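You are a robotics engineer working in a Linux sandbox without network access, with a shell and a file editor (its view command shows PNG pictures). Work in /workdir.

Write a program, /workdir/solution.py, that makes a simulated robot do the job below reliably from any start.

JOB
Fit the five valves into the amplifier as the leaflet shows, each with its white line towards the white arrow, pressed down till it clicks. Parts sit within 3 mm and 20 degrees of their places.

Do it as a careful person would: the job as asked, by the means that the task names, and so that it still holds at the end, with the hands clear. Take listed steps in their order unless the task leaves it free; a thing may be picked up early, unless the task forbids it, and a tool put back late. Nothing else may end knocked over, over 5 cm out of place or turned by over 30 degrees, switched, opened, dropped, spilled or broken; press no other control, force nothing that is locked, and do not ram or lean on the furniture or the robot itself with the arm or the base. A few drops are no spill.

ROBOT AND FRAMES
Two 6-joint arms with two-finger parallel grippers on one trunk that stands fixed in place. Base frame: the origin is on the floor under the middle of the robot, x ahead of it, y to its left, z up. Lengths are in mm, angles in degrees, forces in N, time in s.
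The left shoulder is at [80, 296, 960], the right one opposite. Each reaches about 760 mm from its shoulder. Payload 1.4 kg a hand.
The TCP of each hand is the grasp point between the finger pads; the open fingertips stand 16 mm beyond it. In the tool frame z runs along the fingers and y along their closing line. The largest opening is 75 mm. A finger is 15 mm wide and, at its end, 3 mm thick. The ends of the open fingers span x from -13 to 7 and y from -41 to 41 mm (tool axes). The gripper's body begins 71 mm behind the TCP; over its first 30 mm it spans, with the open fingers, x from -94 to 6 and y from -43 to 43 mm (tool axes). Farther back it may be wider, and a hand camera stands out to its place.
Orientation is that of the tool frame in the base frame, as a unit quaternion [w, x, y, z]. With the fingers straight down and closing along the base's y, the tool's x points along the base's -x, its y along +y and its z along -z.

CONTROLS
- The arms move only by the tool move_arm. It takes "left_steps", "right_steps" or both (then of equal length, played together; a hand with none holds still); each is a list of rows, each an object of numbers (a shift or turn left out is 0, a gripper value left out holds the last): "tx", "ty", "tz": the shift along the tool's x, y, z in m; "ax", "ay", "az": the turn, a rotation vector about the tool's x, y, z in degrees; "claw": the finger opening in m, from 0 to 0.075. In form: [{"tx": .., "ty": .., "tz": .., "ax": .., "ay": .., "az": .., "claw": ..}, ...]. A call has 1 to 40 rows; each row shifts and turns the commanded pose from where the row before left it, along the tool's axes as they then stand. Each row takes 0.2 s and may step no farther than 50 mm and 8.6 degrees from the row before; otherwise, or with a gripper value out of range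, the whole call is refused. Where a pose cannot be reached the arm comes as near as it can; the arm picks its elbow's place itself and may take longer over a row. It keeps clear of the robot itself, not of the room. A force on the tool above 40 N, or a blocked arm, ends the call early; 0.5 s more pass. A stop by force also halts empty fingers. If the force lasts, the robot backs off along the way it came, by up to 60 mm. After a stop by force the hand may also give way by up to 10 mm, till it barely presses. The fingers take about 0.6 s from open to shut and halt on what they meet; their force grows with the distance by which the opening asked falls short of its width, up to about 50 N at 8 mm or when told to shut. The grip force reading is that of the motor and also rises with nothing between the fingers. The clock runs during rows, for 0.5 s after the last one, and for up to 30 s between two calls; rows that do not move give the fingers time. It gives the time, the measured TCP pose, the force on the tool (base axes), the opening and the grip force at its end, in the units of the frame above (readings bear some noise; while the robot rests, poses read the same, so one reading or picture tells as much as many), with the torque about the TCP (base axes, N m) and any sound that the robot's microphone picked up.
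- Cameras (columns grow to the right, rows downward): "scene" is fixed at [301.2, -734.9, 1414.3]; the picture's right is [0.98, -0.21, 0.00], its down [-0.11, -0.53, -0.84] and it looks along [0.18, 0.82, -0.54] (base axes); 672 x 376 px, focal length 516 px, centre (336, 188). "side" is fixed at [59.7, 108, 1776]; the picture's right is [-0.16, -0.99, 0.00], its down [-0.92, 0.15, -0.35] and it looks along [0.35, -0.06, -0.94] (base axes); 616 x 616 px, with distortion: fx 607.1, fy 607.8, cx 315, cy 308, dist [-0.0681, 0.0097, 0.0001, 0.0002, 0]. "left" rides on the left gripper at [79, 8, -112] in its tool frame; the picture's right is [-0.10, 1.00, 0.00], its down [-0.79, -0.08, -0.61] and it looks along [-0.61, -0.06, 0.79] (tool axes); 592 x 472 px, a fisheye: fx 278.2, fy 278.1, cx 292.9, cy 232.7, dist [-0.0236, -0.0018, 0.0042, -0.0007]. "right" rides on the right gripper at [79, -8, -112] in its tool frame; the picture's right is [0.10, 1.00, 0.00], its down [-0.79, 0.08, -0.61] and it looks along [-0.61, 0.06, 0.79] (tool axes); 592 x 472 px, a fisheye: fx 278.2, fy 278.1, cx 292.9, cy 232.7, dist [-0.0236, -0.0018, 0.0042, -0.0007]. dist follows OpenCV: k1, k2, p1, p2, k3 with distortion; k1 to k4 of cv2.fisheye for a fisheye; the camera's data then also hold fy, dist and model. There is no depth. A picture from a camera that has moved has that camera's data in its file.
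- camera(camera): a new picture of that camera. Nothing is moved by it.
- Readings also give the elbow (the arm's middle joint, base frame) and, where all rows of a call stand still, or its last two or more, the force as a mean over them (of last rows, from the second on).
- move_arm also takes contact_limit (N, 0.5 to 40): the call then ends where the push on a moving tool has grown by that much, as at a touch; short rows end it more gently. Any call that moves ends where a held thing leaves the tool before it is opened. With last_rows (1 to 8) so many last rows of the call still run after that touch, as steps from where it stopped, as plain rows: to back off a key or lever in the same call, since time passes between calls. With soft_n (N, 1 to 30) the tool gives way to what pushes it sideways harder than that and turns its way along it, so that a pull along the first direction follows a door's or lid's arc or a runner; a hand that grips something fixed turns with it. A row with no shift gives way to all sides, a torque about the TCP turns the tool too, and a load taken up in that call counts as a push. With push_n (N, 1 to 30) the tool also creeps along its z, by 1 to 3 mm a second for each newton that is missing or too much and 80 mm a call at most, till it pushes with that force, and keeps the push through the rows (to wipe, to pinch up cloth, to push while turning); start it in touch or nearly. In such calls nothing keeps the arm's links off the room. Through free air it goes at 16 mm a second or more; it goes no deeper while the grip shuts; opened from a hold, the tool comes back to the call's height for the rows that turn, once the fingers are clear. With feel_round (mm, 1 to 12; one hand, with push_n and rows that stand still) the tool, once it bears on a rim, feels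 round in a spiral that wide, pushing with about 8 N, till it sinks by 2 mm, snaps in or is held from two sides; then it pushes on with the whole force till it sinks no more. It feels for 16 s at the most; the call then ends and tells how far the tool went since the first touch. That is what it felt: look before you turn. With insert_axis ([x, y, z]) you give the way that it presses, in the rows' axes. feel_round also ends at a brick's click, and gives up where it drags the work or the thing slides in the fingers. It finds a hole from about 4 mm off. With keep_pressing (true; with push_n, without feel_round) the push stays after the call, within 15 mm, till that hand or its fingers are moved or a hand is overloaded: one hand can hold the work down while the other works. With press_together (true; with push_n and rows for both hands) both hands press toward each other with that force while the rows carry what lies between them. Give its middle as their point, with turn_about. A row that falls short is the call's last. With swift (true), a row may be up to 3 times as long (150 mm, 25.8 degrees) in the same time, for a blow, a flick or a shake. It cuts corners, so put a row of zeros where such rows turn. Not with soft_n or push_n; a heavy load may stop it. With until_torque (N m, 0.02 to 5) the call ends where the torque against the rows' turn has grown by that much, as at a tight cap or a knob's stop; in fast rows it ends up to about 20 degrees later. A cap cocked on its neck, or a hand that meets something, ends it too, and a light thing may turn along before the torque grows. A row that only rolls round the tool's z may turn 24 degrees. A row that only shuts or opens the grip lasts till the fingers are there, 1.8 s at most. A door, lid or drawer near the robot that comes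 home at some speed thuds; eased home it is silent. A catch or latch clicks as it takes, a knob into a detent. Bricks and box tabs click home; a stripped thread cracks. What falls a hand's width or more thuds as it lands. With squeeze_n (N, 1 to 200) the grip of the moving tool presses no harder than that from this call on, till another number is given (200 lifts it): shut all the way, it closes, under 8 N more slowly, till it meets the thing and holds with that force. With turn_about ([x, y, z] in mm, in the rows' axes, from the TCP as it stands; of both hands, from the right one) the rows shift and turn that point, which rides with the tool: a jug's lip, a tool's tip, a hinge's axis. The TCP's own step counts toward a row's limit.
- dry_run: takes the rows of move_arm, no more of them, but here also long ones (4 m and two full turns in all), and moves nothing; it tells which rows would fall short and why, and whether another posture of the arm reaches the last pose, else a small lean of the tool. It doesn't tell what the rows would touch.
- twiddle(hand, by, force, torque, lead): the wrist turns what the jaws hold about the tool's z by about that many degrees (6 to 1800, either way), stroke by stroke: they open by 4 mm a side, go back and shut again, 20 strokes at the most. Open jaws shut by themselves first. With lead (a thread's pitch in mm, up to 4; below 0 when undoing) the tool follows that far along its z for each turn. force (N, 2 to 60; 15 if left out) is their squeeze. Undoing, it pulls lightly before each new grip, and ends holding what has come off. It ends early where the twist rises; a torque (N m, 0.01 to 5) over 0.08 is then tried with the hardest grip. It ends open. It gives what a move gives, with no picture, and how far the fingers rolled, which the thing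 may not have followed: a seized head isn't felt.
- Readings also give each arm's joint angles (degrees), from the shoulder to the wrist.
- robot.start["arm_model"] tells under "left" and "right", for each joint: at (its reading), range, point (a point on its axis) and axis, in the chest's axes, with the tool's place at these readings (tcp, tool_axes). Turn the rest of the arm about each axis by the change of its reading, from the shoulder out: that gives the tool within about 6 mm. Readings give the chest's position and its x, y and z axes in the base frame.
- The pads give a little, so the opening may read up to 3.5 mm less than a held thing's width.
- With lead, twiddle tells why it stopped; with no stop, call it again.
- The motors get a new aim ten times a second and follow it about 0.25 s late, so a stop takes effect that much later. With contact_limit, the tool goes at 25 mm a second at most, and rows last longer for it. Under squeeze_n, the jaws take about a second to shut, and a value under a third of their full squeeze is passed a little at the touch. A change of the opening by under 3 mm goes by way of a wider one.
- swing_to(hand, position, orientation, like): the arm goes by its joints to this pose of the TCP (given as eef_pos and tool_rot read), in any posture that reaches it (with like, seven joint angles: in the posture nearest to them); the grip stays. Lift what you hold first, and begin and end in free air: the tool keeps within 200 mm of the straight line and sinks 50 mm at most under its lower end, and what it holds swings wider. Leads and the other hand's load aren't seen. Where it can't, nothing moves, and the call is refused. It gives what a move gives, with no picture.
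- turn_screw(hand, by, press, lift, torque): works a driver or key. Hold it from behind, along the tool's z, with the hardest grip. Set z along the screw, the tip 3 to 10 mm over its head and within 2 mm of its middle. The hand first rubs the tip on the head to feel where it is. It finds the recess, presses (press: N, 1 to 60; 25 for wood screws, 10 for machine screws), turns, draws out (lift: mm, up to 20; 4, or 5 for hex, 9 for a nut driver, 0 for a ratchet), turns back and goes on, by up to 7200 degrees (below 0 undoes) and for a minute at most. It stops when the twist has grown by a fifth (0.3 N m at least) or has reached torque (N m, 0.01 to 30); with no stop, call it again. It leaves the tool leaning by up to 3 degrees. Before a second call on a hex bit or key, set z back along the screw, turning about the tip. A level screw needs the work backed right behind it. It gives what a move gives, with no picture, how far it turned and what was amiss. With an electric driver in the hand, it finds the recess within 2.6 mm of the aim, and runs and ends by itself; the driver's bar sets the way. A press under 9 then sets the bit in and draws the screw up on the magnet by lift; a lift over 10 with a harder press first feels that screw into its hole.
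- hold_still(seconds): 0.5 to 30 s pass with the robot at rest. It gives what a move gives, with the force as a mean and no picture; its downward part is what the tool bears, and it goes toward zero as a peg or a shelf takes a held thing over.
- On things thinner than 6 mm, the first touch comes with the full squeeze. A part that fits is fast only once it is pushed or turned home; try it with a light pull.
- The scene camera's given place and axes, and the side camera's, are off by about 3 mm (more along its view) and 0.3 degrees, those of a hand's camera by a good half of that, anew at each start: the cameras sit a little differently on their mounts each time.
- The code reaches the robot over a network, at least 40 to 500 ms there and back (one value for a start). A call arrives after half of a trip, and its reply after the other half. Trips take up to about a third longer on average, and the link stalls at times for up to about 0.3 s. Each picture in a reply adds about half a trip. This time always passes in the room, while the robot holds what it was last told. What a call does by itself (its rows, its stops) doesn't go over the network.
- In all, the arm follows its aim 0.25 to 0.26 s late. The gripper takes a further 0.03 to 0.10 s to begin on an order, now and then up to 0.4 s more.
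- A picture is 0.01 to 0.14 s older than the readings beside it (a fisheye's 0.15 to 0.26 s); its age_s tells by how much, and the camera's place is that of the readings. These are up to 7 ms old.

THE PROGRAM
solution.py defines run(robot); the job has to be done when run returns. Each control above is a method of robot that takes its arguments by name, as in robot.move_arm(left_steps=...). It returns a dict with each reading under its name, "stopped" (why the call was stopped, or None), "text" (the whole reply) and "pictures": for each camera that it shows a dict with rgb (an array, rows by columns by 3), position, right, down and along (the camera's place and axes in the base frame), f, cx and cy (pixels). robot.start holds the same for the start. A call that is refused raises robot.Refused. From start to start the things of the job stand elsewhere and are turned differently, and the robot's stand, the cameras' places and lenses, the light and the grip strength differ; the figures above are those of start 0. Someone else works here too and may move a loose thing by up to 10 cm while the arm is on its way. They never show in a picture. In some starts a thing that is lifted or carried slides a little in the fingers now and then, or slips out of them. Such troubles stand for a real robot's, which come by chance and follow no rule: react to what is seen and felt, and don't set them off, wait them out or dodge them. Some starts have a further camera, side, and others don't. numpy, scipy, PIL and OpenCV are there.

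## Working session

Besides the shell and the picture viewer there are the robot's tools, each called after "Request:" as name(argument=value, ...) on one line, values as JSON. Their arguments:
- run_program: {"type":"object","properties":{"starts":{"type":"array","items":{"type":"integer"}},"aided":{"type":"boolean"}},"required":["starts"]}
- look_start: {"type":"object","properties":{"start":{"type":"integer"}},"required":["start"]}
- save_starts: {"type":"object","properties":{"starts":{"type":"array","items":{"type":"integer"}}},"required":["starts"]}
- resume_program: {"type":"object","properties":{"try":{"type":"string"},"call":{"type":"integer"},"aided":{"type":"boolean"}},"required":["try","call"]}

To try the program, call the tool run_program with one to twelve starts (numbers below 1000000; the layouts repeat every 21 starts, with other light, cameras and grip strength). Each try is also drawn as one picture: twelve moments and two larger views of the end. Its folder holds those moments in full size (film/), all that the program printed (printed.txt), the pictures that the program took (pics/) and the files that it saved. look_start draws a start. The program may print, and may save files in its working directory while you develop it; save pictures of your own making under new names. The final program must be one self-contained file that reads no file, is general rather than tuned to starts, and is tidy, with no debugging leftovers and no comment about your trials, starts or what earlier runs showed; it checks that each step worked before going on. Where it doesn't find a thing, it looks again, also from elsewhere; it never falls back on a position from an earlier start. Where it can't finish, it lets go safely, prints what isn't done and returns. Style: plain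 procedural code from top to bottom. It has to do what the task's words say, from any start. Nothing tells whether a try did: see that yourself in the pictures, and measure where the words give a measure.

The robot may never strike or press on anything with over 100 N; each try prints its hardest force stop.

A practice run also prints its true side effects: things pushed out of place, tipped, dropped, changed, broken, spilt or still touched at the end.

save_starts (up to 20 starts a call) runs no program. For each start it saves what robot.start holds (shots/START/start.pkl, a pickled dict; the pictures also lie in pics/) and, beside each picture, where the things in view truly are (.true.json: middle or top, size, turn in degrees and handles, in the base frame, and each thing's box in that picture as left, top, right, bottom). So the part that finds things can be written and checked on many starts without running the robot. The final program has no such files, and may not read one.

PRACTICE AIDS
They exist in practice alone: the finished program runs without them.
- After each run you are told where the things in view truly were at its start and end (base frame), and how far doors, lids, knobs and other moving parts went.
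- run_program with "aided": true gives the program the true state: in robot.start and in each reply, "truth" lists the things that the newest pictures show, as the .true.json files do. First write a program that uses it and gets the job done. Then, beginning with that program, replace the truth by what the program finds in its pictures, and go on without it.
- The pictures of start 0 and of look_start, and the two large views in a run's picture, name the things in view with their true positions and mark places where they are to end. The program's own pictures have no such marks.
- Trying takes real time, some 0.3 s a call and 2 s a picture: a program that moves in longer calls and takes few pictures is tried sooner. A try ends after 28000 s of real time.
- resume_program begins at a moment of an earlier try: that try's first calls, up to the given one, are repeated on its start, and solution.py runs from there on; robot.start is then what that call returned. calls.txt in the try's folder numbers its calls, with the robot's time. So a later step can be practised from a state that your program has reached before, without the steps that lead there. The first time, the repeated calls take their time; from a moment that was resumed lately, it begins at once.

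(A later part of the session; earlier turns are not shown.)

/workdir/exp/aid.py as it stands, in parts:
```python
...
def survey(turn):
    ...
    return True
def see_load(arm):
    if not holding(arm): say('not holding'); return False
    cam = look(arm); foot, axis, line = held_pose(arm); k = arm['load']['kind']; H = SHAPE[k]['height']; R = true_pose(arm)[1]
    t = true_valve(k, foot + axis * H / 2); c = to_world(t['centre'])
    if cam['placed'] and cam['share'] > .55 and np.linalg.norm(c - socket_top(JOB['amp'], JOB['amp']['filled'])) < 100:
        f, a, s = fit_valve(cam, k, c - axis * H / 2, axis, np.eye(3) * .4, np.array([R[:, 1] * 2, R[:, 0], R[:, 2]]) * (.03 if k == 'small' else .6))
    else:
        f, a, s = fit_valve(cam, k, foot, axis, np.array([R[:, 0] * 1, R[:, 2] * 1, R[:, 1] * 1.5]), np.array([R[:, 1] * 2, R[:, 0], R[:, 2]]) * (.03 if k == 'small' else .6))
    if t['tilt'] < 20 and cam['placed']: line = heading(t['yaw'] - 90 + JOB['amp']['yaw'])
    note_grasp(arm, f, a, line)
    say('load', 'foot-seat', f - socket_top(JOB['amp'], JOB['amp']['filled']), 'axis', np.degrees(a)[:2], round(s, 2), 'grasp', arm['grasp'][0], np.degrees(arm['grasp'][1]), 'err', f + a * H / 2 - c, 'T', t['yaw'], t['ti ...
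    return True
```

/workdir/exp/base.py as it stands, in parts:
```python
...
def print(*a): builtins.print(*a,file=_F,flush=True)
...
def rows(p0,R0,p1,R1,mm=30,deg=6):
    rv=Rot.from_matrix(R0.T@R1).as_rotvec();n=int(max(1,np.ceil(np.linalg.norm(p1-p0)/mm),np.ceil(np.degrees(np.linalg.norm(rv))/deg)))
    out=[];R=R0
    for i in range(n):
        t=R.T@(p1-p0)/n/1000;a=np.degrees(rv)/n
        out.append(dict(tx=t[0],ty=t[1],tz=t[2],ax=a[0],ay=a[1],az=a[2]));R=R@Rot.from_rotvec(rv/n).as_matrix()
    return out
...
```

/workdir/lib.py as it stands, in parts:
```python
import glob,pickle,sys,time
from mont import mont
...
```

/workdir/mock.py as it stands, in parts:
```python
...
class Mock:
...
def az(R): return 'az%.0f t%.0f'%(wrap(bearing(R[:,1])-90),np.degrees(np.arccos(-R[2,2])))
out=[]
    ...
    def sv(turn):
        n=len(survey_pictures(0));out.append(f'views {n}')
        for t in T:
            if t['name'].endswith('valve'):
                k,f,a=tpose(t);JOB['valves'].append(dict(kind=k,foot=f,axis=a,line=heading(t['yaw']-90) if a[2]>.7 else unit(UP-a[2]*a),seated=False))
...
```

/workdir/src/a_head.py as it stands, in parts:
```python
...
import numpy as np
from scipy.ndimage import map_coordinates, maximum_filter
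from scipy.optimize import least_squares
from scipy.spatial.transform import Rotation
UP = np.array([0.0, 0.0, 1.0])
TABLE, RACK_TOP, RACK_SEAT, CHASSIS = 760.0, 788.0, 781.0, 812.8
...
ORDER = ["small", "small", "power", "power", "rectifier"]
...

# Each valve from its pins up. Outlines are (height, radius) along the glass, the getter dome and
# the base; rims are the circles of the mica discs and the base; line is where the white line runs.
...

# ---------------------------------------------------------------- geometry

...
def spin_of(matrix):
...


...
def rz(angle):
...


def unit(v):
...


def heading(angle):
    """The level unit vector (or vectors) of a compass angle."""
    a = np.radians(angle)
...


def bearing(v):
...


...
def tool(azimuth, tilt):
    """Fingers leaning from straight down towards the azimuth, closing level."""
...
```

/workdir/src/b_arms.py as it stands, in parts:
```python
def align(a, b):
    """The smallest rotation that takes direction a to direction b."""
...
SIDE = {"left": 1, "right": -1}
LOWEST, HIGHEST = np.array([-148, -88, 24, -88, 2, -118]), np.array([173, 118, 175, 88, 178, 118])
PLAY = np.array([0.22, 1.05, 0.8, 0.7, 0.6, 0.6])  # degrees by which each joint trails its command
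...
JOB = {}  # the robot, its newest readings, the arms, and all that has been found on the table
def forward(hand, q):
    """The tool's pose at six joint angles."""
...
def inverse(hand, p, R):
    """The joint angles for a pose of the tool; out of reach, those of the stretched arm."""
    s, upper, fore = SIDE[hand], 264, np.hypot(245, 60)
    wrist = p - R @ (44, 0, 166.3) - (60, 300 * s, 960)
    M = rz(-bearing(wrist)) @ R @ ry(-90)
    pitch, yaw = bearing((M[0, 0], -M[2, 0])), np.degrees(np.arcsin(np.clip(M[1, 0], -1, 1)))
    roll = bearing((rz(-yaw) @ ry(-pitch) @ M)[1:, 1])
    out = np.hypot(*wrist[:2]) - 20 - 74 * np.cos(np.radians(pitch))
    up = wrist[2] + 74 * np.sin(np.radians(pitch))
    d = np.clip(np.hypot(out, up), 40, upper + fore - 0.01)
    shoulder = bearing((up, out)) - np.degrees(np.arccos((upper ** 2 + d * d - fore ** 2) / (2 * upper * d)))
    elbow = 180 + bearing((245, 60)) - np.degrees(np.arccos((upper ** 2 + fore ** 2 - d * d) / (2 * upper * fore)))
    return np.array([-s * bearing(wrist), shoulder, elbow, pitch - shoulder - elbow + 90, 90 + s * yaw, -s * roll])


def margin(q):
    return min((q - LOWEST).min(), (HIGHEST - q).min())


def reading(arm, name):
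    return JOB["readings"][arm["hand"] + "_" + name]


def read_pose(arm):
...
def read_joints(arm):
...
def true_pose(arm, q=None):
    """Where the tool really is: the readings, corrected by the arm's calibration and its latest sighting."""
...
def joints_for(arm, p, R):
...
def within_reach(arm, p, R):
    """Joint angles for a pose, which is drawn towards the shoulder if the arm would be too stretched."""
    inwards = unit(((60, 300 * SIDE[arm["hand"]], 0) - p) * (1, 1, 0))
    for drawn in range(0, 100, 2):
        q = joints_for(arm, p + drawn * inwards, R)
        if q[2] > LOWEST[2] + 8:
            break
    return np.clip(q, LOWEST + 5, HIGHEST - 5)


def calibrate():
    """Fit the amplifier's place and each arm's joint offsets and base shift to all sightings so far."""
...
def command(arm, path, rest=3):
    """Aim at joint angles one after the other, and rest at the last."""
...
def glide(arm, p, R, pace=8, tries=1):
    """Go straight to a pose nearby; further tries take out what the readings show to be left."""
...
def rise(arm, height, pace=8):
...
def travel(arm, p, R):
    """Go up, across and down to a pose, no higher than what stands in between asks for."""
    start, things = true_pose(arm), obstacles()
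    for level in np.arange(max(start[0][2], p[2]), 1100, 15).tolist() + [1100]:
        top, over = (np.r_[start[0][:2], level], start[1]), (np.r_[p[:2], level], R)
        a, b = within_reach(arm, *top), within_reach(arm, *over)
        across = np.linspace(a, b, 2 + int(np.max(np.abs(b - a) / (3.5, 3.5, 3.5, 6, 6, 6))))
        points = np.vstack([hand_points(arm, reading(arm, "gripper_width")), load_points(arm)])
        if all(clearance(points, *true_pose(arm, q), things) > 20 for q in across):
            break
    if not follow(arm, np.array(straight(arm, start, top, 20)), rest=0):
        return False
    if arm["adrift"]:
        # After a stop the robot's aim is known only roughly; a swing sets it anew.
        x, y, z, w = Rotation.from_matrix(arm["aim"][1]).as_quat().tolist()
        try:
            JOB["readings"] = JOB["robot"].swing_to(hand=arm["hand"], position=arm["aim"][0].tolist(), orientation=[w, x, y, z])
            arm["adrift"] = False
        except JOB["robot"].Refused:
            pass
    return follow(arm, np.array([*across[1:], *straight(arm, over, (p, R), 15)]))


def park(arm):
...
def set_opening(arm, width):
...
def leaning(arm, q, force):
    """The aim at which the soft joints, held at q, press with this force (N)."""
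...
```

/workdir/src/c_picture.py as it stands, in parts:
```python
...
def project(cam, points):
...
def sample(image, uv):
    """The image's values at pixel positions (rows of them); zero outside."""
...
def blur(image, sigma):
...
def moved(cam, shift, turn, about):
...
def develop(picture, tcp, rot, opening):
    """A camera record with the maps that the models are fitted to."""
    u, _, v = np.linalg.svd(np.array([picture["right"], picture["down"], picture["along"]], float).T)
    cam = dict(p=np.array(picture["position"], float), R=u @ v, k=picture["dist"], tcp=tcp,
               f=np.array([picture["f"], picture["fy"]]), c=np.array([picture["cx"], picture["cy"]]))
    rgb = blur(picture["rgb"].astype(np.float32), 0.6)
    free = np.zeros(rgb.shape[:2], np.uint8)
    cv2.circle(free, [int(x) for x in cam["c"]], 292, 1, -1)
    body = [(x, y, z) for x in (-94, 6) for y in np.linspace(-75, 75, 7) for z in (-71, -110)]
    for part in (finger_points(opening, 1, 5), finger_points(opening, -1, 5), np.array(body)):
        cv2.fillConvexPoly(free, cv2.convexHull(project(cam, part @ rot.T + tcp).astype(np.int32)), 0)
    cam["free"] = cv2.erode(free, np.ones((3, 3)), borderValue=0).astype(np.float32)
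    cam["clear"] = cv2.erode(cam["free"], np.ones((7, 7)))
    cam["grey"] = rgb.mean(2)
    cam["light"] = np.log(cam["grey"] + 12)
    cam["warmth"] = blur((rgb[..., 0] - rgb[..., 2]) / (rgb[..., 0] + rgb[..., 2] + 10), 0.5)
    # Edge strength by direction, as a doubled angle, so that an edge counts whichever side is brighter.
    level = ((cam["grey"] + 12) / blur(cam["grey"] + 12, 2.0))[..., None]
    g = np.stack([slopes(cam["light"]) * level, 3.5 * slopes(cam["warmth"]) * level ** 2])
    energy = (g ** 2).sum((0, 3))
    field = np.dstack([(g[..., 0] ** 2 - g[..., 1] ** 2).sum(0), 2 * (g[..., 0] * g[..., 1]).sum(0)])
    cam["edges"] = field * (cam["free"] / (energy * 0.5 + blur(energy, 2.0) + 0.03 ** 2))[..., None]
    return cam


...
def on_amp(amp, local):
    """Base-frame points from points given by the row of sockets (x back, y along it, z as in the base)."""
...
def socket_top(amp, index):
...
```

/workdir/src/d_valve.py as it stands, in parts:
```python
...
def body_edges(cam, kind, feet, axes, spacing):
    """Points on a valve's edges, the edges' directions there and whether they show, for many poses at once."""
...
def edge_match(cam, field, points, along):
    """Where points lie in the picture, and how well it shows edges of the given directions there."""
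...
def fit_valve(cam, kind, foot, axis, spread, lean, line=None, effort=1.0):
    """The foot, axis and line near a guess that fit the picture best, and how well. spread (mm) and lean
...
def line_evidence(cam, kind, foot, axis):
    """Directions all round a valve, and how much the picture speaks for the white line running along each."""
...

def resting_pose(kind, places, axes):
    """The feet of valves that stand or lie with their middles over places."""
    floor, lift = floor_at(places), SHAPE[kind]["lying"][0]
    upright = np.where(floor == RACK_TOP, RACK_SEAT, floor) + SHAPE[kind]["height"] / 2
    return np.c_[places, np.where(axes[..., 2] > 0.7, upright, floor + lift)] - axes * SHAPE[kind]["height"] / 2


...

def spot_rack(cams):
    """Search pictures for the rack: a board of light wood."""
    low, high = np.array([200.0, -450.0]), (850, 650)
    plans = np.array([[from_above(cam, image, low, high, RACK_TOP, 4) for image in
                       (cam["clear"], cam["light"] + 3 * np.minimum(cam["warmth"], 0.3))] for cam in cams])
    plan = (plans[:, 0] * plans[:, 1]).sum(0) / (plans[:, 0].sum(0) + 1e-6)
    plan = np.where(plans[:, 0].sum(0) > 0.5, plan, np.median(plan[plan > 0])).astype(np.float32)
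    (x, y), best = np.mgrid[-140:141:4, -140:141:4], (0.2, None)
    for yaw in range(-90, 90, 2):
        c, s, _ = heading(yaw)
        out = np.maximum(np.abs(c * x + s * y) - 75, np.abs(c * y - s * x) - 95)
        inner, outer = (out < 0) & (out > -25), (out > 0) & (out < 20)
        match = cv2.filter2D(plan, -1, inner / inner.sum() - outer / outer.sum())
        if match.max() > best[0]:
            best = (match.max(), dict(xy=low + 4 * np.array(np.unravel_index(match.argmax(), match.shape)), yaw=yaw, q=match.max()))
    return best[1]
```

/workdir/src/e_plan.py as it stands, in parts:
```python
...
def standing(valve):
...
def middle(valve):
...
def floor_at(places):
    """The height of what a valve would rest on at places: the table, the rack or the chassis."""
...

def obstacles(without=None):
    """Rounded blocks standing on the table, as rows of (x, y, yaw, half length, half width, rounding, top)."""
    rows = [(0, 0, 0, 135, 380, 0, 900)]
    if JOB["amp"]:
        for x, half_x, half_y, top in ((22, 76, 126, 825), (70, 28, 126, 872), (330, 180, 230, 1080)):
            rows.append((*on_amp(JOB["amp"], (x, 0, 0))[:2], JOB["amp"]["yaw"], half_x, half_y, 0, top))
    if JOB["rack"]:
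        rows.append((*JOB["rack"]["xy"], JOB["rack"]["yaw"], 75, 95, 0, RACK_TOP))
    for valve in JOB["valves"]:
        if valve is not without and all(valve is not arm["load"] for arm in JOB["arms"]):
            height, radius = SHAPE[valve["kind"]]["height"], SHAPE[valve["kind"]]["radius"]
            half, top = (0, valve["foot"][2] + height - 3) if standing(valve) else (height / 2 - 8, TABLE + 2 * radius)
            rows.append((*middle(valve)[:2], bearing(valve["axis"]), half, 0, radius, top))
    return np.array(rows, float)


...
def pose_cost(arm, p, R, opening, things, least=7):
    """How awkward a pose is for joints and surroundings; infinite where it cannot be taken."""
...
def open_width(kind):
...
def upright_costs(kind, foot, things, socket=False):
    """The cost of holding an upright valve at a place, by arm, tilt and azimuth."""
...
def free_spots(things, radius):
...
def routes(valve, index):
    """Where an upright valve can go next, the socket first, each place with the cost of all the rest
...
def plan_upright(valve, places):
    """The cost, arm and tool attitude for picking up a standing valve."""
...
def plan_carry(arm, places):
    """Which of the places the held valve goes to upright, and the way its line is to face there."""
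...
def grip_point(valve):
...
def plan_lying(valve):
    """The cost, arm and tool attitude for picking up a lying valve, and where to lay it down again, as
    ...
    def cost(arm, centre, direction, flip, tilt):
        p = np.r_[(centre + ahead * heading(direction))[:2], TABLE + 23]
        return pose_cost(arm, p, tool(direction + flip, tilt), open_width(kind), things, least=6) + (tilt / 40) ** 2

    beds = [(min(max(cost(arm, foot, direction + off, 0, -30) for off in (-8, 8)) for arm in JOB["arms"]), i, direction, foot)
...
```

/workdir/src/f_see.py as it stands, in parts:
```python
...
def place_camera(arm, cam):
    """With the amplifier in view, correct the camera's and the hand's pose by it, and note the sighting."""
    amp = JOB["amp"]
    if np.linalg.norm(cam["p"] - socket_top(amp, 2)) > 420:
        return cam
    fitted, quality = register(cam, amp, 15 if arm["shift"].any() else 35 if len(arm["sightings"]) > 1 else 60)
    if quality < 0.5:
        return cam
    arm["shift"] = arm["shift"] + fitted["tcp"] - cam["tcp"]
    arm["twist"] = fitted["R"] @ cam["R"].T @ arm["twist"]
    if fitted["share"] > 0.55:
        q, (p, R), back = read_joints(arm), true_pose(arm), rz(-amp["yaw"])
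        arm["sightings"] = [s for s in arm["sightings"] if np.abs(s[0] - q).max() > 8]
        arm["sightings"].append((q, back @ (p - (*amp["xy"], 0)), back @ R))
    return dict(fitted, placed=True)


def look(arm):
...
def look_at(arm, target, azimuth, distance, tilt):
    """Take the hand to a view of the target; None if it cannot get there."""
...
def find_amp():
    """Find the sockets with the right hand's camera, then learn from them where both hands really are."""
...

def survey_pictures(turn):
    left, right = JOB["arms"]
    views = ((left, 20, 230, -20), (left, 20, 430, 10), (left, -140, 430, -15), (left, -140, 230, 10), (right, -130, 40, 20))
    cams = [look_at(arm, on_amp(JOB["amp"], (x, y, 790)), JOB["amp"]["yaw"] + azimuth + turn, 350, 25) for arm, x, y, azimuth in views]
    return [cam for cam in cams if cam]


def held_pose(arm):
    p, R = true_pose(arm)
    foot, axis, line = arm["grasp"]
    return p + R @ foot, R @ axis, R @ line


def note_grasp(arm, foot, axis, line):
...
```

```bash
cd /workdir; python3 - <<'E'
s=open('src/a_head.py').read()
i=s.index('# Each valve from its pins up');j=s.index('# ---------------------------------------------------------------- geometry')
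s=s[:i]+'''# Each valve from its pins up. Outlines are (height, radius) along the glass, the getter dome, the base and the
# plates; rims are the circles of dome, mica discs and base. line is the white line on the side (from, to, radius,
# half width), stripe its continuation over the top, and plain the contrast at which it counts as seen. tint is the
# range of the base's warmth, lying the height of the middle and the slope of the axis when it lies on its side.
SHAPE = {
    "small": dict(
        height=56, radius=10.5, width=19.8, grip=46, lying=(10.5, 0), tint=(-0.15, 0.15), plain=0.14,
        outlines=[[(9, 10.65), (46, 10.5), (50, 9.7), (54, 7)], [(47, 8.5), (50, 7.8), (53, 5)], [(21, 6.95), (35, 6.9)]],
        rims=[(45.8, 8.9), (37.6, 8.8), (18.7, 8.9), (7.5, 8.6)],
        line=(9.1, 42, 10.2, 1.35), stripe=[(47, 10.3), (50, 9.7), (52.3, 8.5), (54, 7), (55.2, 4.8)]),
    "power": dict(
        height=87, radius=16, width=27.6, grip=72, lying=(15, -2), tint=(0.25, 0.7), plain=0.25,
        outlines=[[(35, 14.6), (75, 14.3), (82, 11), (86, 5.6)], [(77.5, 13), (81, 10.4), (84.5, 6.6)],
                  [(13, 15.5), (33, 15.9)], [(45, 9.5), (60, 9.4)]],
        rims=[(78.3, 12.1), (66.6, 11.9), (39.4, 12), (32.6, 14.3), (13.2, 15.5)],
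        line=(12.1, 32.6, 15.9, 2), stripe=[(78.5, 13), (82, 11), (84, 8.7), (86, 5.6), (86.7, 3)]),
    "rectifier": dict(
        height=108, radius=21.5, width=41, grip=74, lying=(22, 6), tint=(-0.15, 0.2), plain=0.25,
        outlines=[[(35, 14.7), (48, 17.5), (62, 20.6), (72, 21.2), (84, 18.8), (94, 16.4), (101, 12.5)],
                  [(100, 12.5), (104, 9.3), (107, 6.4)], [(14, 15.7), (33, 15.7)], [(46, 11.8), (84, 11.6)]],
        rims=[(100.4, 12), (89.1, 12.3), (39.8, 11.5), (33.7, 14.6), (13.4, 15.4)],
        line=(12.7, 33.5, 16, 1.9), stripe=[(103, 11), (104.5, 9.5), (106, 7.5), (107.2, 5.2), (107.8, 3)]),
}


'''+s[j:]
s=s.replace("from scipy.ndimage import map_coordinates, maximum_filter\n","")
open('src/a_head.py','w').write(s)

s=open('src/c_picture.py').read()
s=s.replace('''    # Edge strength by direction''','''    cam["warmth"] -= np.median(cam["warmth"][(free == 0) & (cam["grey"] > 20)])  # the hand itself is neutral grey
    # Edge strength by direction''')
open('src/c_picture.py','w').write(s)

s=open('src/d_valve.py').read()
i=s.index('def resting_pose(');j=s.index('def spot_rack(')
s=s[:i]+'''def wrong_colour(cam, kind, foot, axis):
    """By how much the base and the grey plates of a supposed valve are off their colours."""
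    excess = 0
    for heights, (low, high) in (((15, 28), SHAPE[kind]["tint"]), ((38, SHAPE[kind]["height"] - 8), (-0.13, 0.14))):
        centres = foot + np.linspace(*heights, 8)[:, None, None] * axis
        points = centres + 0.7 * SHAPE[kind]["radius"] * heading(np.arange(0, 360, 45)) @ align(UP, axis).T
        facing = ((points - centres) * (cam["p"] - foot)).sum(2) > 0
        warmth = np.median(sample(cam["warmth"], project(cam, points))[facing])
        excess += max(0, low - warmth, warmth - high)
    return excess


def resting_feet(kind, places, axis):
    """The feet of valves that stand or lie with their middles over places."""
    floor, half = floor_at(places), SHAPE[kind]["height"] / 2
    level = np.where(floor == RACK_TOP, RACK_SEAT, floor) + half if axis[2] > 0.7 else floor + SHAPE[kind]["lying"][0]
    return np.c_[places, level] - half * axis


def lying_axes(kind, directions):
    return unit(heading(np.array(directions)) + np.tan(np.radians(SHAPE[kind]["lying"][1])) * UP)


def rough_scores(cam, kind, feet, axis):
    points, along, shown = body_edges(cam, kind, feet, np.tile(axis, (len(feet), 1)), 6)
    return (edge_match(cam, blur(cam["edges"], 1.6), points, along)[1] * shown).mean(1)


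def fit_resting(cam, kind, foot, axis, effort=1.0):
    """Fit a valve that stands or lies still, within a few millimetres; the camera's height may be a little off."""
    ray = unit(foot + axis * SHAPE[kind]["height"] / 2 - cam["p"])
    spread, lean = np.array([(2.5, 0, 0), (0, 2.5, 0), 4 * ray]), np.diag((1, 1, 0 if axis[2] > 0.7 else 4))
    foot, axis, _, score = fit_valve(cam, kind, foot, axis, spread, lean, None, effort)
    return dict(kind=kind, foot=foot, axis=axis, score=score - 0.8 * wrong_colour(cam, kind, foot, axis))


def spot_valves(cam, kind, places):
    """The likeliest poses, standing or lying, of a kind of valve at any of the places."""
    greyness, found = (blur(cam["warmth"], 12) - blur(cam["warmth"], 2.5) + 1) * cam["clear"], []
    for axes, budget in ((UP[None], 3000), (lying_axes(kind, range(0, 360, 10)), 600)):
        middles = resting_feet(kind, places, axes[0]) + axes[0] * SHAPE[kind]["height"] / 2
        chosen = places[np.argsort(-sample(greyness, project(cam, middles)[:, None])[:, 0])[:budget]]
        scores = np.array([rough_scores(cam, kind, resting_feet(kind, chosen, axis), axis) for axis in axes])
        for _ in range(3 if len(axes) == 1 else 4):
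            way, i = np.unravel_index(scores.argmax(), scores.shape)
            found.append(fit_resting(cam, kind, resting_feet(kind, chosen[i:i + 1], axes[way])[0], axes[way], effort=0.35))
            scores[np.ix_(axes @ axes[way] > 0, np.linalg.norm(chosen - chosen[i], axis=1) < 20)] = -1
    return [dict(valve, cam=cam) for valve in found if valve["score"] > 0.3]


def covers(cam, valve, point):
    """Whether a point lies within a valve's outline in the picture."""
    shape = SHAPE[valve["kind"]]
    centres = valve["foot"] + np.linspace(10, shape["height"] - 10, 12)[:, None] * valve["axis"] - cam["p"]
    return np.linalg.norm(np.cross(centres, unit(point - cam["p"])), axis=1).min() < shape["radius"] + 5


def agreed_valves(sightings, known):
    """Add to the known valves those on which the sightings from several places agree best."""
    def support(a):
        alike = [b for b in sightings if b["kind"] == a["kind"] and a["axis"] @ b["axis"] > 0.9
                 and np.linalg.norm(middle(a) - middle(b)) < 22]
        votes = sum(b["score"] - (0.28 if standing(a) else 0.32) for b in alike) + 0.1 * a["score"]
        return votes * (0.7 if a["kind"] == "small" else 1)

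    valves = list(known)
    while True:
        sightings = [s for s in sightings if sum(v["kind"] == s["kind"] for v in valves) < ORDER.count(s["kind"])
                     and not any(covers(s["cam"], v, middle(s)) or np.linalg.norm(middle(v) - middle(s)) < 28 for v in valves)]
        best = max(sightings, key=support, default=None)
        if best is None or support(best) < 0.13:
            return valves
        valves.append(dict(kind=best["kind"], foot=best["foot"], axis=best["axis"], line=None, seated=False))


'''+s[j:]
s=s.replace(", q=match.max()","").replace('3 * np.minimum(cam["warmth"], 0.3)','3 * np.minimum(cam["warmth"], 0.23)')
open('src/d_valve.py','w').write(s)

s=open('src/f_see.py').read()
s=s.replace('''    if quality < 0.5:
        return cam
''','''    if quality < 0.5 or (len(arm["sightings"]) > 2 and np.linalg.norm(fitted["tcp"] - cam["tcp"]) > 25):
        return cam
''')
i=s.index('def survey_pictures(');j=s.index('def held_pose(')
s=s[:i]+'''def survey():
    """Look over the table from several places for the rack and the valves that are not yet seated."""
    left, right = JOB["arms"]
    views = [(left, 20, 230, -20), (left, 20, 430, 10), (left, -140, 430, -15), (left, -140, 230, 10), (right, -130, 40, 20)]
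    grid = np.mgrid[-270:220:4, -330:640:4].reshape(2, -1).T
    grid = grid[(grid[:, 0] < np.where(np.abs(grid[:, 1]) < 135, 30, 140)) | (grid[:, 1] > 230)]
    seated, cams, sightings = [valve for valve in JOB["valves"] if valve["seated"]], [], []
    for turn in (0, 25, -25):
        fresh = [look_at(arm, on_amp(JOB["amp"], (x, y, 790)), JOB["amp"]["yaw"] + azimuth + turn, 350, 25)
                 for arm, x, y, azimuth in views + [(right, -80, -150, 0), (left, -40, 80, -35)] * bool(turn)]
        fresh = [cam for cam in fresh if cam]
        cams += fresh
        JOB["rack"] = spot_rack(cams) if cams else None
        places = on_amp(JOB["amp"], np.c_[grid, np.full(len(grid), 790)])
        for cam in fresh:
            for kind in set(ORDER[len(seated):]):
                sightings += spot_valves(cam, kind, places[np.linalg.norm(places - cam["p"], axis=1) < 480, :2])
        valves = agreed_valves(sightings, seated)
        if len(valves) == len(ORDER):
            break
    JOB.update(valves=valves, surveyed=True)


def see_valve(cam, valve, reach):
    """Find a resting valve again within reach of where it was, and its white line if that is plain to see."""
    kind, half = valve["kind"], SHAPE[valve["kind"]]["height"] / 2
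    shifts = np.mgrid[-reach:reach + 1:2, -reach:reach + 1:2, 0:1].reshape(3, -1).T
    axes = UP[None] if standing(valve) else lying_axes(kind, bearing(valve["axis"]) + np.arange(-12, 13, 6))
    scores = np.array([rough_scores(cam, kind, middle(valve) - half * axis + shifts, axis) for axis in axes])
    way, i = np.unravel_index((scores - 0.0015 * np.linalg.norm(shifts, axis=1)).argmax(), scores.shape)
    found = fit_resting(cam, kind, middle(valve) - half * axes[way] + shifts[i], axes[way])
    if found["score"] < 0.29:
        return False
    valve.update(foot=found["foot"], axis=found["axis"])
    lines, evidence = line_evidence(cam, kind, valve["foot"], valve["axis"])
    if evidence.max() > SHAPE[kind]["plain"]:
        valve["line"] = lines[evidence.argmax()]
    return True


def in_plain_view(cam, valve):
    points = valve["foot"] + np.linspace(0, SHAPE[valve["kind"]]["height"], 5)[:, None] * valve["axis"]
    return (np.linalg.norm(middle(valve) - cam["p"]) < 330 and sample(cam["clear"], project(cam, points)[None]).min() > 0.99
            and not any(covers(cam, v, point) for v in JOB["valves"] if v is not valve for point in points))


def inspect(arm, valve, azimuth):
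    """Take a close look at a valve and its neighbours; False if they are not where they were."""
    for turn in (0, 30, -30):
        cam = look_at(arm, middle(valve), azimuth + turn, 215, 38 - abs(turn) / 3)
        if cam and see_valve(cam, valve, 24):
            break
    else:
        return False
    others = [v for v in JOB["valves"] if v is not valve and not v["seated"] and in_plain_view(cam, v)]
    if not all([see_valve(cam, v, 20) for v in others]) and not JOB["surveyed"]:
        return False
    if valve["line"] is None:
        # The line faces away, so it is looked for from above, where it runs over the top.
        lines, evidence = line_evidence(cam, valve["kind"], valve["foot"], valve["axis"])
        evidence = 0.3 * evidence - 0.15 * np.maximum(lines @ unit(cam["p"] - middle(valve)), 0.4)
        above = standing(valve) and look_at(arm, valve["foot"] + SHAPE[valve["kind"]]["grip"] * UP, azimuth, 190, 5)
        if above and see_valve(above, valve, 16):
            evidence += line_evidence(above, valve["kind"], valve["foot"], valve["axis"])[1]
        valve["line"] = lines[evidence.argmax()]
    return True


def holding(arm):
    return arm["load"] is not None and reading(arm, "gripper_width") > 0.5 * SHAPE[arm["load"]["kind"]]["width"]


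'''+s[j:]+'''

def see_load(arm):
    """Measure how the valve sits in the fingers, where it may have slid; False if it is not seen there."""
    if not holding(arm):
        return False
    cam, kind = look(arm), arm["load"]["kind"]
    (foot, axis, line), (x, y, z) = held_pose(arm), true_pose(arm)[1].T
    towards = unit(np.cross(np.cross(axis, cam["p"] - foot), axis))
    fits = [fit_valve(cam, kind, foot, axis, np.array([x * slide, y * 1.5, z * slide]), np.array([x, y * tip, z]),
                      line if line @ towards > 0.4 else None) for slide, tip in ((1.5, 2), (6, 8))]
    foot, axis, fitted_line, score = fits[int(fits[1][3] > fits[0][3] + 0.02)]
    if score < 0.24:
        return False
    lines, evidence = line_evidence(cam, kind, foot, axis)
    if evidence.max() > SHAPE[kind]["plain"]:
        line = lines[evidence.argmax()]
    elif kind != "small" and line @ towards > 0.75:
        line = -line
    note_grasp(arm, foot, axis, fitted_line if fitted_line is not None and fitted_line @ line > 0.98 else line)
    return True
'''
open('src/f_see.py','w').write(s)

s=open('src/b_arms.py').read()
s=s.replace('''    return min((q - LOWEST).min(), (HIGHEST - q).min())''','''    """The degrees left to the nearest joint limit; those of the stretching elbow gain little reach, and count half."""
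    return min(((q - LOWEST) * (1, 1, 0.5, 1, 1, 1)).min(), (HIGHEST - q).min())''')
s=s.replace('''    start, things = true_pose(arm), obstacles()
''','''    start, things = true_pose(arm), obstacles(stray=0 if arm["load"] else 80)
''')
open('src/b_arms.py','w').write(s)

s=open('src/e_plan.py').read()
s=s.replace('''def obstacles(without=None):
    """Rounded blocks standing on the table, as rows of (x, y, yaw, half length, half width, rounding, top)."""''','''def obstacles(without=None, stray=0):
    """Rounded blocks standing on the table, as rows of (x, y, yaw, half length, half width, rounding, top).
    Loose valves are widened by stray, in case they have been moved."""''')
s=s.replace('''            half, top = (0, valve["foot"][2] + height - 3) if standing(valve) else (height / 2 - 8, TABLE + 2 * radius)
            rows.append((*middle(valve)[:2], bearing(valve["axis"]), half, 0, radius, top))''','''            half, top = (0, valve["foot"][2] + height - 3) if standing(valve) else (height / 2 - 8, middle(valve)[2] + radius)
            rows.append((*middle(valve)[:2], bearing(valve["axis"]), half, 0, radius + stray * (not valve["seated"]), top))''')
s=s.replace('''        p = np.r_[(centre + ahead * heading(direction))[:2], TABLE + 23]
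        return pose_cost(arm, p, tool(direction + flip, tilt), open_width(kind), things, least=6) + (tilt / 40) ** 2
''','''        floor = floor_at(centre[None, :2])[0]
        p, higher = np.r_[(centre + ahead * heading(direction))[:2], floor + 23], things[things[:, 6] > floor + 15]
        return pose_cost(arm, p, tool(direction + flip, tilt), open_width(kind), higher, least=6) + (tilt / 40) ** 2
''')
open('src/e_plan.py','w').write(s)
E
sed -i 's/^import glob,pickle,sys,time/import glob,pickle,sys,time\nfrom scipy.ndimage import maximum_filter/' lib.py; cat mock.py
```

```text
from lib import *
import json
from t17 import tpose
def layout(s):
    T={}
    for f in glob.glob(f'shots/{s}/pics/*.true.json')+glob.glob(f'shots/{s+21}/pics/*.true.json'):
        d=json.load(open(f));d=d if isinstance(d,list) else d['things']
        for t in d:
            if 'valve' in t['name']: T[t['name'],tuple(round(x/4) for x in t['centre'])]=t
    return list(T.values())
AMPS.update({11:(650,-150),15:(650,-150)})
class Mock:
    class Refused(Exception): pass
    def __init__(s):
        s.P={'left':(np.array([311.,243,1030]),tool(0,0)),'right':(np.array([269.,-18,1008]),tool(0,0))};s.w={'left':75,'right':75};s.t=0;s.start=s.rep();s.low=99;s.calls=0;s.gap=99
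    def rep(s):
        r=dict(stopped=None,time_s=s.t)
        for h,(p,R) in s.P.items():
            x,y,z,w=Rotation.from_matrix(R).as_quat();r.update({h+'_eef_pos':p,h+'_tool_rot':[w,x,y,z],h+'_gripper_width':s.w[h]})
        return r
    def move_arm(s,**k):
        h='left' if 'left_steps' in k else 'right';p,R=s.P[h];rows=k[h+'_steps'];assert 1<=len(rows)<=40
        arm=JOB['arms'][h=='right']
        for r in rows:
            t=np.array([r.get(n,0) for n in('tx','ty','tz')])*1000;a=[r.get(n,0) for n in('ax','ay','az')]
            assert np.linalg.norm(t)<=50 and np.linalg.norm(a)<=8.6
            p=p+R@t;R=R@spin(a)
            if 'claw' in r: s.w[h]=r['claw']*1000 or SHAPE[CUR[0]]['width']
            s.low=min(s.low,margin(inverse(h,p,R)))
        s.P[h]=(p,R);s.t+=.5+.2*len(rows);s.calls+=1;return s.rep()
CUR=[None]
import lib
lib.PLAY[:]=0
lib.calibrate=lambda:None
lib.look=lambda arm:dict(placed=True)
lib.see_valve=lambda c,v,s:True
lib.see_load=lambda a:True
lib.touch_down=lambda arm,p,R,f:glide(arm,p-8*UP,R)
def _press(arm,p,R,f):
    JOB['clicked']=f>13
    if f==3: glide(arm,p-12*UP,R)
    return True
lib.press=_press
def az(R): return 'az%.0f t%.0f'%(wrap(bearing(R[:,1])-90),np.degrees(np.arccos(-R[2,2])))
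out=[]
_pu=lib.pick_up;_pd=lib.put_down;_in=lib.insert
def pu(arm,v,R):
    CUR[0]=v['kind'];out.append(f"{arm['hand'][0].upper()}[{az(R)} c{pose_cost(arm,grip_point(v),R,open_width(v['kind']),obstacles(v)):.0f}");return _pu(arm,v,R)
def pd(arm,f,a,l):
    out.append(f"> {(f-socket_top(JOB['amp'],2)+(0,8,0))[:2].astype(int)} {az(carry_pose(arm,f,a,l)[1])}]");return _pd(arm,f,a,l)
def ins(arm,i):
    p,R=carry_pose(arm,np.r_[socket_top(JOB['amp'],i)[:2],CHASSIS],UP,heading(180));q=joints_for(arm,p,R)
    out.append(f"> V{i+1} {az(R)} gap{clearance(hand_points(arm,SHAPE[ORDER[i]]['width']+6),p,R,obstacles()):.0f} bend{np.linalg.norm(spin_of(forward(arm['hand'],leaning(arm,q,-14*UP))[1]@R.T)):.0f}]\n  ");return _in(arm,i)
lib.pick_up=pu;lib.put_down=pd;lib.insert=ins
lib.find_amp=lambda:JOB.update(amp=AMP[0]) or True
AMP=[None]
if __name__=='__main__':
  for s in [int(x) for x in sys.argv[1:]]:
    T=layout(s);AMP[0]=dict(xy=np.array([AMPS[s][0]-22.7,AMPS[s][1]]),yaw=0.,filled=0)
    def sv(turn):
        n=len(survey_pictures(0));out.append(f'views {n}')
        for t in T:
            if t['name'].endswith('valve'):
                k,f,a=tpose(t);JOB['valves'].append(dict(kind=k,foot=f,axis=a,line=heading(t['yaw']-90) if a[2]>.7 else unit(UP-a[2]*a),seated=False))
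            if t['name']=='valve rack': JOB['rack']=dict(xy=np.array(t['centre'][:2]),yaw=t['yaw']+90)
    lib.survey=sv;out.clear();m=Mock();t0=time.time();lib.run(m)
    print(s,AMPS[s],*out,'robot',round(m.t),'calls',m.calls,'margin',round(m.low),'cpu',round(time.time()-t0))
```

```bash
cd /workdir; python3 - <<'E'
s=open('src/f_see.py').read()
s=s.replace('''        valve["line"] = lines[evidence.argmax()]
    return True


def in_plain_view''','''        valve.update(line=lines[evidence.argmax()], sure=True)
    return True


def in_plain_view''')
s=s.replace('''    if valve["line"] is None:
''','''    if not valve["sure"]:
''')
s=s.replace('''        line = lines[evidence.argmax()]
    elif kind != "small" and line @ towards > 0.75:
        line = -line
''','''        line, arm["load"]["sure"] = lines[evidence.argmax()], True
    elif kind != "small" and line @ towards > 0.75:
        line, arm["load"]["sure"] = -line, False
''')
s+='''

def sits_home(arm, valve):
    """Whether a valve that has been let go is seen to stand right down in its socket, turned the right way."""
    verdict = True
    for turn in (None, 0, 25):
        cam = look(arm) if turn is None else look_at(arm, middle(valve), JOB["amp"]["yaw"] + turn, 200, 40)
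        if cam and cam["placed"]:
            foot, _, line, score = fit_valve(cam, valve["kind"], valve["foot"], UP, np.diag((0.6, 0.6, 3)), np.eye(3), valve["line"])
            verdict = score > 0.25 and foot[2] < CHASSIS + 3 and line @ valve["line"] > 0.95
            if verdict:
                break
    return verdict
'''
open('src/f_see.py','w').write(s)
s=open('src/d_valve.py').read()
s=s.replace('line=None, seated=False))','line=None, sure=False, seated=False))')
open('src/d_valve.py','w').write(s)
E
cat > src/g_act.py <<'E'


# ---------------------------------------------------------------- handling

def carry_pose(arm, foot, axis, line):
    """The tool's pose at which the held valve has this foot, axis and line."""
    held_foot, held_axis, held_line = arm["grasp"]
    frame = np.array([line, np.cross(axis, line), axis]).T
    R = frame @ np.array([held_line, np.cross(held_axis, held_line), held_axis])
    return foot - R @ held_foot, R


def relax(arm):
    """Aim at where the arm is, so that it presses on nothing."""
    command(arm, [read_joints(arm) + arm["trim"]])


def touch_down(arm, farthest):
    """Sink by small steps until the hand stays behind."""
    p, R = true_pose(arm)
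    for depth in range(2, farthest, 2):
        before, q = (joints_for(arm, p - d * UP, R) for d in (depth - 0.5, depth))
        if not command(arm, [q + arm["trim"] + PLAY * np.clip((q - before) / 0.02, -1, 1)], rest=2):
            break
        if true_pose(arm)[0][2] > p[2] - depth + 7:
            break
    relax(arm)


def let_go(arm, opening):
    """Open the fingers and rise clear of the valve."""
    shape, arm["load"] = SHAPE[arm["load"]["kind"]], None
    set_opening(arm, opening)
    rise(arm, 35 + shape["height"] - shape["grip"], pace=6)


def pick_up(arm, valve, attitude):
    """Lower the open fingers round a valve that has just been seen, centre them by sight, shut them and lift."""
    shape, upright, planned = SHAPE[valve["kind"]], standing(valve), bearing(valve["axis"])

    def grip_pose():
        turn = align(UP, valve["axis"]) if upright else rz(bearing(valve["axis"]) - planned)
        return grip_point(valve), turn @ attitude

    set_opening(arm, open_width(valve["kind"]))
    p, R = grip_pose()
    if not travel(arm, p + (26 + (shape["height"] - shape["grip"] if upright else shape["radius"])) * UP, R):
        return False
    for gap in (12, 4, 0, 0, 0, 0, 0, 0):
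        if not see_valve(look(arm), valve, 16 if gap == 12 else 6):
            return False
        p, R = grip_pose()
        if np.all(np.abs((p - true_pose(arm)[0]) @ R) < (2.5, 1.2, 2.5)):
            break
        if not glide(arm, p + gap * UP, R, tries=2):
            return False
    if np.linalg.norm(p - true_pose(arm)[0]) > 6:
        return False
    note_grasp(arm, valve["foot"], valve["axis"], valve["line"])
    set_opening(arm, 0)
    arm["load"], JOB["surveyed"] = valve, False
    if not (holding(arm) and rise(arm, 12, pace=3) and rise(arm, 20)):
        return False
    if true_pose(arm)[0][2] < p[2] + 10:
        relax(arm)
        let_go(arm, shape["width"] + 14)
        return False
    return see_load(arm)


def put_down(arm, foot, axis, line):
    """Set the held valve on the table, and leave it there."""
    valve = arm["load"]
    if not travel(arm, *carry_pose(arm, foot + 28 * UP, axis, line)):
        return False
    for gap in (18, 10):
        see_load(arm)
        facing = held_pose(arm)[2]
        line = line if facing @ line > 0.95 else unit(facing - (facing @ axis) * axis)
        if not (holding(arm) and glide(arm, *carry_pose(arm, foot + gap * UP, axis, line), tries=2)):
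            return False
    touch_down(arm, 44)
    valve.update(foot=np.r_[held_pose(arm)[0][:2], foot[2]], axis=axis, line=line)
    let_go(arm, open_width(valve["kind"]))
    return True


def land(arm, mouth, line):
    """Steer the held valve by sight until its pins rest in the mouth of a socket."""
    depth = 0
    for _ in range(24):
        if not see_load(arm):
            return False
        foot, axis, facing = held_pose(arm)
        if facing @ line < 0.8 or axis[2] < 0.94:
            return False
        off, gap, square = np.hypot(*(foot - mouth)[:2]), foot[2] - mouth[2], axis[2] > 0.999 and facing @ line > 0.994
        if square and off < 2 and gap < 0.7 + depth / 3:
            return True
        if square and gap < 8 and off < (1.3 if gap > 2.5 else 2):
            depth += 1.5
            moved_on = glide(arm, *carry_pose(arm, mouth - depth * UP, UP, line), pace=2.5)
        elif gap < 3:
            depth, moved_on = 0, rise(arm, 8 - gap, pace=3)
        else:
            depth, moved_on = 0, glide(arm, *carry_pose(arm, mouth + max(6, gap / 2.2) * UP, UP, line), tries=2)
        if not moved_on:
            return False
    return False


def press(arm, p, R, force):
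    """Lean down on the held valve with a force, keeping the hand over p at the attitude R."""
    q = joints_for(arm, np.r_[p[:2], true_pose(arm)[0][2] - 2], R)
    aim = leaning(arm, q, -force * UP) + arm["trim"]
    return command(arm, [(aim + inverse(arm["hand"], *arm["aim"])) / 2, aim])


def insert(arm, index):
    """Set the held valve into its socket and press it down until it clicks."""
    valve, seat, line = arm["load"], socket_top(JOB["amp"], index), heading(JOB["amp"]["yaw"] + 180)
    if not travel(arm, *carry_pose(arm, seat + 26 * UP, UP, line)):
        return False
    JOB["clicked"], mouth = False, seat
    for nudge in (0, 0, 1.5, -1.5, 2.5, -2.5):
        if not land(arm, mouth - nudge * line, line):
            return False
        p, R = carry_pose(arm, mouth - nudge * line, UP, line)
        if not (all(press(arm, p, R, force) for force in (2, 4, 6, 8)) and see_load(arm)):
            return False
        foot = held_pose(arm)[0]
        if foot[2] < mouth[2] - 2 or JOB["clicked"]:
            for force in (10, 12, 14, 16, 18, 20):
                last = JOB["clicked"]
                if not press(arm, p, R, force) or last:
                    break
        else:
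            # The pins stand on the rim, whose known height shows how far along its ray the camera misjudges them.
            ray = unit(foot - true_pose(arm)[0] - true_pose(arm)[1] @ (79, 0, -112))
            mouth = seat + np.clip(0.7 * (foot[2] - seat[2]) / ray[2], -3, 3) * ray
        relax(arm)
        if JOB["clicked"]:
            valve.update(foot=np.r_[seat[:2], CHASSIS], axis=UP, line=line, seated=True)
            JOB["amp"]["filled"] = index + 1
            let_go(arm, reading(arm, "gripper_width") + 12)
            valve["seated"] = sits_home(arm, valve)
            JOB["amp"]["filled"] = index + valve["seated"]
            return valve["seated"]
        rise(arm, seat[2] + 9 - held_pose(arm)[0][2], pace=3)
    return False


def plan(valve, places):
    return (*plan_upright(valve, places), None) if standing(valve) else plan_lying(valve)


def lay_down(arm, centre, direction):
    """Lay the held valve on its side, its middle over a place and its top towards a direction."""
    kind, (_, held_axis, held_line) = arm["load"]["kind"], held_pose(arm)
    axis, swing = lying_axes(kind, direction), rz(direction - bearing(held_axis))
    return put_down(arm, resting_feet(kind, centre[None, :2], axis)[0], axis, align(swing @ held_axis, axis) @ swing @ held_line)


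def advance(valve, index):
    """Handle a valve once: into its socket if it is due and a hand can turn it right on the way, else nearer to that."""
    arm = min(JOB["arms"], key=lambda a: np.linalg.norm(middle(valve) - shoulder(a)))
    azimuth = bearing(middle(valve) - shoulder(arm))
    for _ in range(3):
        if not inspect(arm, valve, azimuth):
            return False
        places = routes(valve, index)
        cost, best, attitude, bed = plan(valve, places)
        if cost == np.inf or best is arm:
            break
        arm, azimuth = best, bearing(attitude[:, 1]) - 90 if standing(valve) else bearing(middle(valve) - shoulder(best))
    upright = standing(valve)
    if cost == np.inf or not pick_up(arm, valve, attitude):
        return False
    calibrate()
    if bed:
        return lay_down(arm, *bed)
    first = 0 if upright and valve["sure"] and index == JOB["amp"]["filled"] else 1
    i, line = plan_carry(arm, places[first:])
    if i is None:
        return False
    return insert(arm, index) if i + first == 0 else put_down(arm, places[i + first][0], UP, line)


def free_hand(arm):
    """After a setback: put down whatever the hand still holds, and take it up out of the way."""
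    if holding(arm):
        rise(arm, 30, pace=4)
        see_load(arm)
    if holding(arm):
        valve, (_, axis, line) = arm["load"], held_pose(arm)
        places = routes(valve, ORDER.index(valve["kind"]))[1:]
        i, facing = plan_carry(arm, places)
        if i is None or not put_down(arm, places[i][0], UP, facing):
            spots = free_spots(obstacles(valve), 35) or [on_amp(JOB["amp"], (-150, -150, TABLE))]
            spot = max(spots, key=lambda foot: margin(joints_for(arm, *carry_pose(arm, foot, axis, line))))
            lift = SHAPE[valve["kind"]]["radius"] * np.hypot(*axis[:2]) + SHAPE[valve["kind"]]["height"] * max(0, -axis[2])
            if holding(arm) and not put_down(arm, spot + lift * UP, axis, line):
                touch_down(arm, 200)
    if arm["load"] is not None:
        let_go(arm, reading(arm, "gripper_width") + 14)
    if true_pose(arm)[0][2] < 920:
        rise(arm, 930 - true_pose(arm)[0][2], pace=6)
    set_opening(arm, 75)
E
cat > src/h_run.py <<'E'


# ---------------------------------------------------------------- the job

def next_valve(index, setbacks):
    """The valve to handle next and its socket: one of the kind that is due, or one that stands in its way."""
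    def effort(valve):
        cost = upright_costs(valve["kind"], valve["foot"], obstacles(valve)).min() if standing(valve) else plan_lying(valve)[0] + 10
        return cost + np.linalg.norm(valve["foot"] - on_amp(JOB["amp"], (-150, 0, TABLE))) / 50

    loose = [valve for valve in JOB["valves"] if not valve["seated"]]
    due = sorted(((effort(v), i) for i, v in enumerate(loose) if v["kind"] == ORDER[index]))
    free = [loose[i] for cost, i in due if cost < np.inf]
    if free or not due:
        return (free[setbacks // 3 % len(free)] if free else None), index
    others = [v for v in loose if v["kind"] != ORDER[index] and effort(v) < np.inf]
    valve = min(others, key=lambda v: np.linalg.norm(middle(v) - middle(loose[due[0][1]])), default=None)
    return valve, valve and len(ORDER) - 1 - ORDER[::-1].index(valve["kind"])


def fill_socket(index):
    """Work at one socket until its valve is seated, or too much has gone wrong."""
    setbacks = 0
    for _ in range(20):
        valve, socket = next_valve(index, setbacks)
        if valve is None or not advance(valve, socket):
            setbacks += 1 if valve else 3
            for arm in JOB["arms"]:
                free_hand(arm)
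            if setbacks > 8:
                break
            survey()
        elif valve["seated"]:
            return True
    return False


def begin(robot):
    JOB.update(robot=robot, readings=robot.start, amp=None, rack=None, valves=[], clicked=False, surveyed=False)
    JOB["arms"] = [dict(hand=hand, offsets=np.zeros(9), shift=np.zeros(3), twist=np.eye(3), trim=np.zeros(6),
                        sightings=[], load=None, adrift=False) for hand in SIDE]
    for arm in JOB["arms"]:
        arm["aim"] = read_pose(arm)


def run(robot):
    begin(robot)
    if not find_amp():
        print("Not done: the amplifier's sockets were not found, so no valve is fitted.")
        return
    survey()
    for index in range(len(ORDER)):
        if not fill_socket(index):
            print("Not done: no valve is fitted in", ", ".join(f"V{i + 1}" for i in range(index, len(ORDER))))
            break
    else:
        print("All five valves have clicked home.")
    for arm in JOB["arms"]:
        park(arm)
E
python3 - <<'E'
s=open('/workdir/src/b_arms.py').read()
s=s.replace('''def reading(arm, name):''','''def shoulder(arm):
    return np.array([60, 300 * SIDE[arm["hand"]], 960])


def reading(arm, name):''')
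s=s.replace('''unit(((60, 300 * SIDE[arm["hand"]], 0) - p) * (1, 1, 0))''','''unit((shoulder(arm) - p) * (1, 1, 0))''')
s=s.replace("    shoulder = bearing((up, out))","    lift = bearing((up, out))").replace("[-s * bearing(wrist), shoulder, elbow, pitch - shoulder - elbow + 90,","[-s * bearing(wrist), lift, elbow, pitch - lift - elbow + 90,")
open('/workdir/src/b_arms.py','w').write(s)
s=open('/workdir/mock.py').read()
s=s.replace("lib.touch_down=lambda arm,p,R,f:glide(arm,p-8*UP,R)","lib.touch_down=lambda arm,f:rise(arm,-10)\nlib.sits_home=lambda a,v:True\nlib.in_plain_view=lambda c,v:False")
s=s.replace("if f==3: glide(arm,p-12*UP,R)","if f==4: glide(arm,p-7*UP,R)")
s=s.replace("    def sv(turn):\n        n=len(survey_pictures(0));out.append(f'views {n}')\n","    def sv():\n        if JOB['valves']: out.append('SETBACK');return\n")
s=s.replace("seated=False))","seated=False,sure=True))")
s=s.replace('''bend{np.linalg.norm(spin_of(forward(arm['hand'],leaning(arm,q,-14*UP))[1]@R.T)):.0f}]\\n  "''','''b{np.linalg.norm(spin_of(forward(arm['hand'],leaning(arm,q,-14*UP))[1]@R.T)):.0f} e{q[2]:.0f}]"''')
s=s.replace('''out.append(f"> {(f-socket_top(JOB['amp'],2)+(0,8,0))[:2].astype(int)} {az(carry_pose(arm,f,a,l)[1])}]")''','''out.append(">]")''')
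s=s.replace('''f"{arm['hand'][0].upper()}[{az(R)} c{pose_cost''','''f"{arm['hand'][0].upper()}[c{pose_cost''')
open('/workdir/mock.py','w').write(s)
E
export OMP_NUM_THREADS=1; python3 mock.py 0 5 6 3 10 > /tmp/a.txt 2>&1 & python3 mock.py 11 15 18 1 2 > /tmp/b.txt 2>&1; wait; cat /tmp/a.txt /tmp/b.txt
```

```text
All five valves have clicked home.
0 (550, -150) R[c0 > V1 az-19 t35 gap15 b14 e67] L[c0 >] R[c0 > V2 az6 t30 gap10 b14 e80] R[c1 > V3 az-42 t35 gap16 b12 e70] L[c0 >] R[c2 >] R[c0 > V4 az10 t30 gap12 b14 e89] R[c0 > V5 az-53 t30 gap12 b11 e76] robot 414 calls 182 margin 4 cpu 25
All five valves have clicked home.
5 (550, -150) R[c0 > V1 az-9 t30 gap16 b14 e66] L[c0 >] R[c0 > V2 az6 t30 gap10 b14 e80] R[c0 > V3 az-14 t30 gap19 b13 e79] L[c0 >] R[c0 > V4 az5 t30 gap10 b14 e89] L[c0 >] L[c0 >] R[c0 > V5 az10 t30 gap8 b14 e92] robot 471 calls 205 margin 4 cpu 28
All five valves have clicked home.
6 (600, -50) L[c0 > V1 az19 t40 gap16 b16 e54] L[c0 > V2 az14 t40 gap13 b16 e41] L[c0 >] R[c0 > V3 az-19 t45 gap19 b17 e56] L[c0 >] L[c2 >] R[c0 > V4 az10 t30 gap12 b15 e56] L[c0 >] R[c0 > V5 az12 t30 gap7 b15 e65] robot 410 calls 186 margin 4 cpu 23
All five valves have clicked home.
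3 (650, -100) L[c0 > V1 az8 t55 gap19 b21 e51] L[c0 >] R[c0 > V2 az23 t40 gap9 b19 e47] R[c3 > V3 az44 t40 gap16 b18 e48] L[c0 >] R[c0 > V4 az7 t35 gap11 b17 e50] L[c0 >] R[c0 > V5 az15 t35 gap5 b17 e58] robot 375 calls 174 margin 4 cpu 17
All five valves have clicked home.
10 (650, -150) R[c0 > V1 az-35 t60 gap16 b18 e23] >] SETBACK R[c0 > V1 az-30 t60 gap16 b19 e44] L[c0 >] R[c0 > V2 az-10 t40 gap5 b18 e48] L[c0 >] R[c0 > V3 az-33 t45 gap18 b17 e44] L[c0 >] R[c0 > V4 az6 t35 gap10 b17 e58] L[c0 >] R[c0 > V5 az10 t30 gap8 b15 e48] robot 543 calls 268 margin 4 cpu 24
All five valves have clicked home.
11 (650, -150) R[c3 > V1 az-15 t45 gap18 b18 e39] L[c0 >] R[c0 > V2 az-10 t40 gap5 b18 e48] R[c3 > V3 az-35 t60 gap21 b19 e66] L[c0 >] R[c0 > V4 az7 t35 gap11 b17 e58] R[c2 > V5 az-40 t40 gap4 b16 e51] robot 371 calls 165 margin 4 cpu 19
All five valves have clicked home.
15 (650, -150) L[c0 >] R[c0 > V1 az-33 t60 gap16 b18 e34] >] SETBACK R[c0 > V1 az-30 t60 gap16 b19 e44] L[c0 >] R[c0 > V2 az-8 t40 gap5 b18 e49] R[c2 > V3 az16 t35 gap19 b17 e51] L[c0 >] R[c0 > V4 az8 t35 gap11 b17 e58] R[c0 >] R[c0 > V5 az5 t30 gap5 b15 e48] robot 558 calls 270 margin 4 cpu 26
All five valves have clicked home.
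18 (650, -150) R[c1 > V1 az16 t40 gap17 b19 e48] L[c0 >] R[c0 > V2 az-9 t40 gap5 b18 e49] L[c0 >] R[c0 > V3 az-34 t45 gap18 b16 e42] L[c0 >] R[c0 > V4 az12 t35 gap12 b17 e58] L[c0 >] R[c0 > V5 az11 t30 gap7 b15 e48] robot 435 calls 196 margin 4 cpu 21
All five valves have clicked home.
1 (550, -100) L[c0 > V1 az5 t35 gap17 b15 e61] L[c0 > V2 az10 t40 gap12 b16 e49] R[c2 > V3 az-45 t45 gap17 b12 e59] L[c0 >] R[c0 > V4 az7 t30 gap11 b14 e84] L[c0 >] R[c0 > V5 az10 t30 gap8 b14 e89] robot 338 calls 152 margin 4 cpu 17
All five valves have clicked home.
2 (600, -50) L[c0 > V1 az19 t40 gap16 b16 e54] L[c0 > V2 az14 t40 gap13 b16 e41] L[c0 >] R[c0 > V3 az-21 t45 gap19 b17 e53] L[c0 >] R[c0 > V4 az12 t30 gap12 b15 e56] L[c0 >] R[c0 > V5 az6 t30 gap6 b15 e65] robot 365 calls 170 margin 4 cpu 20
```

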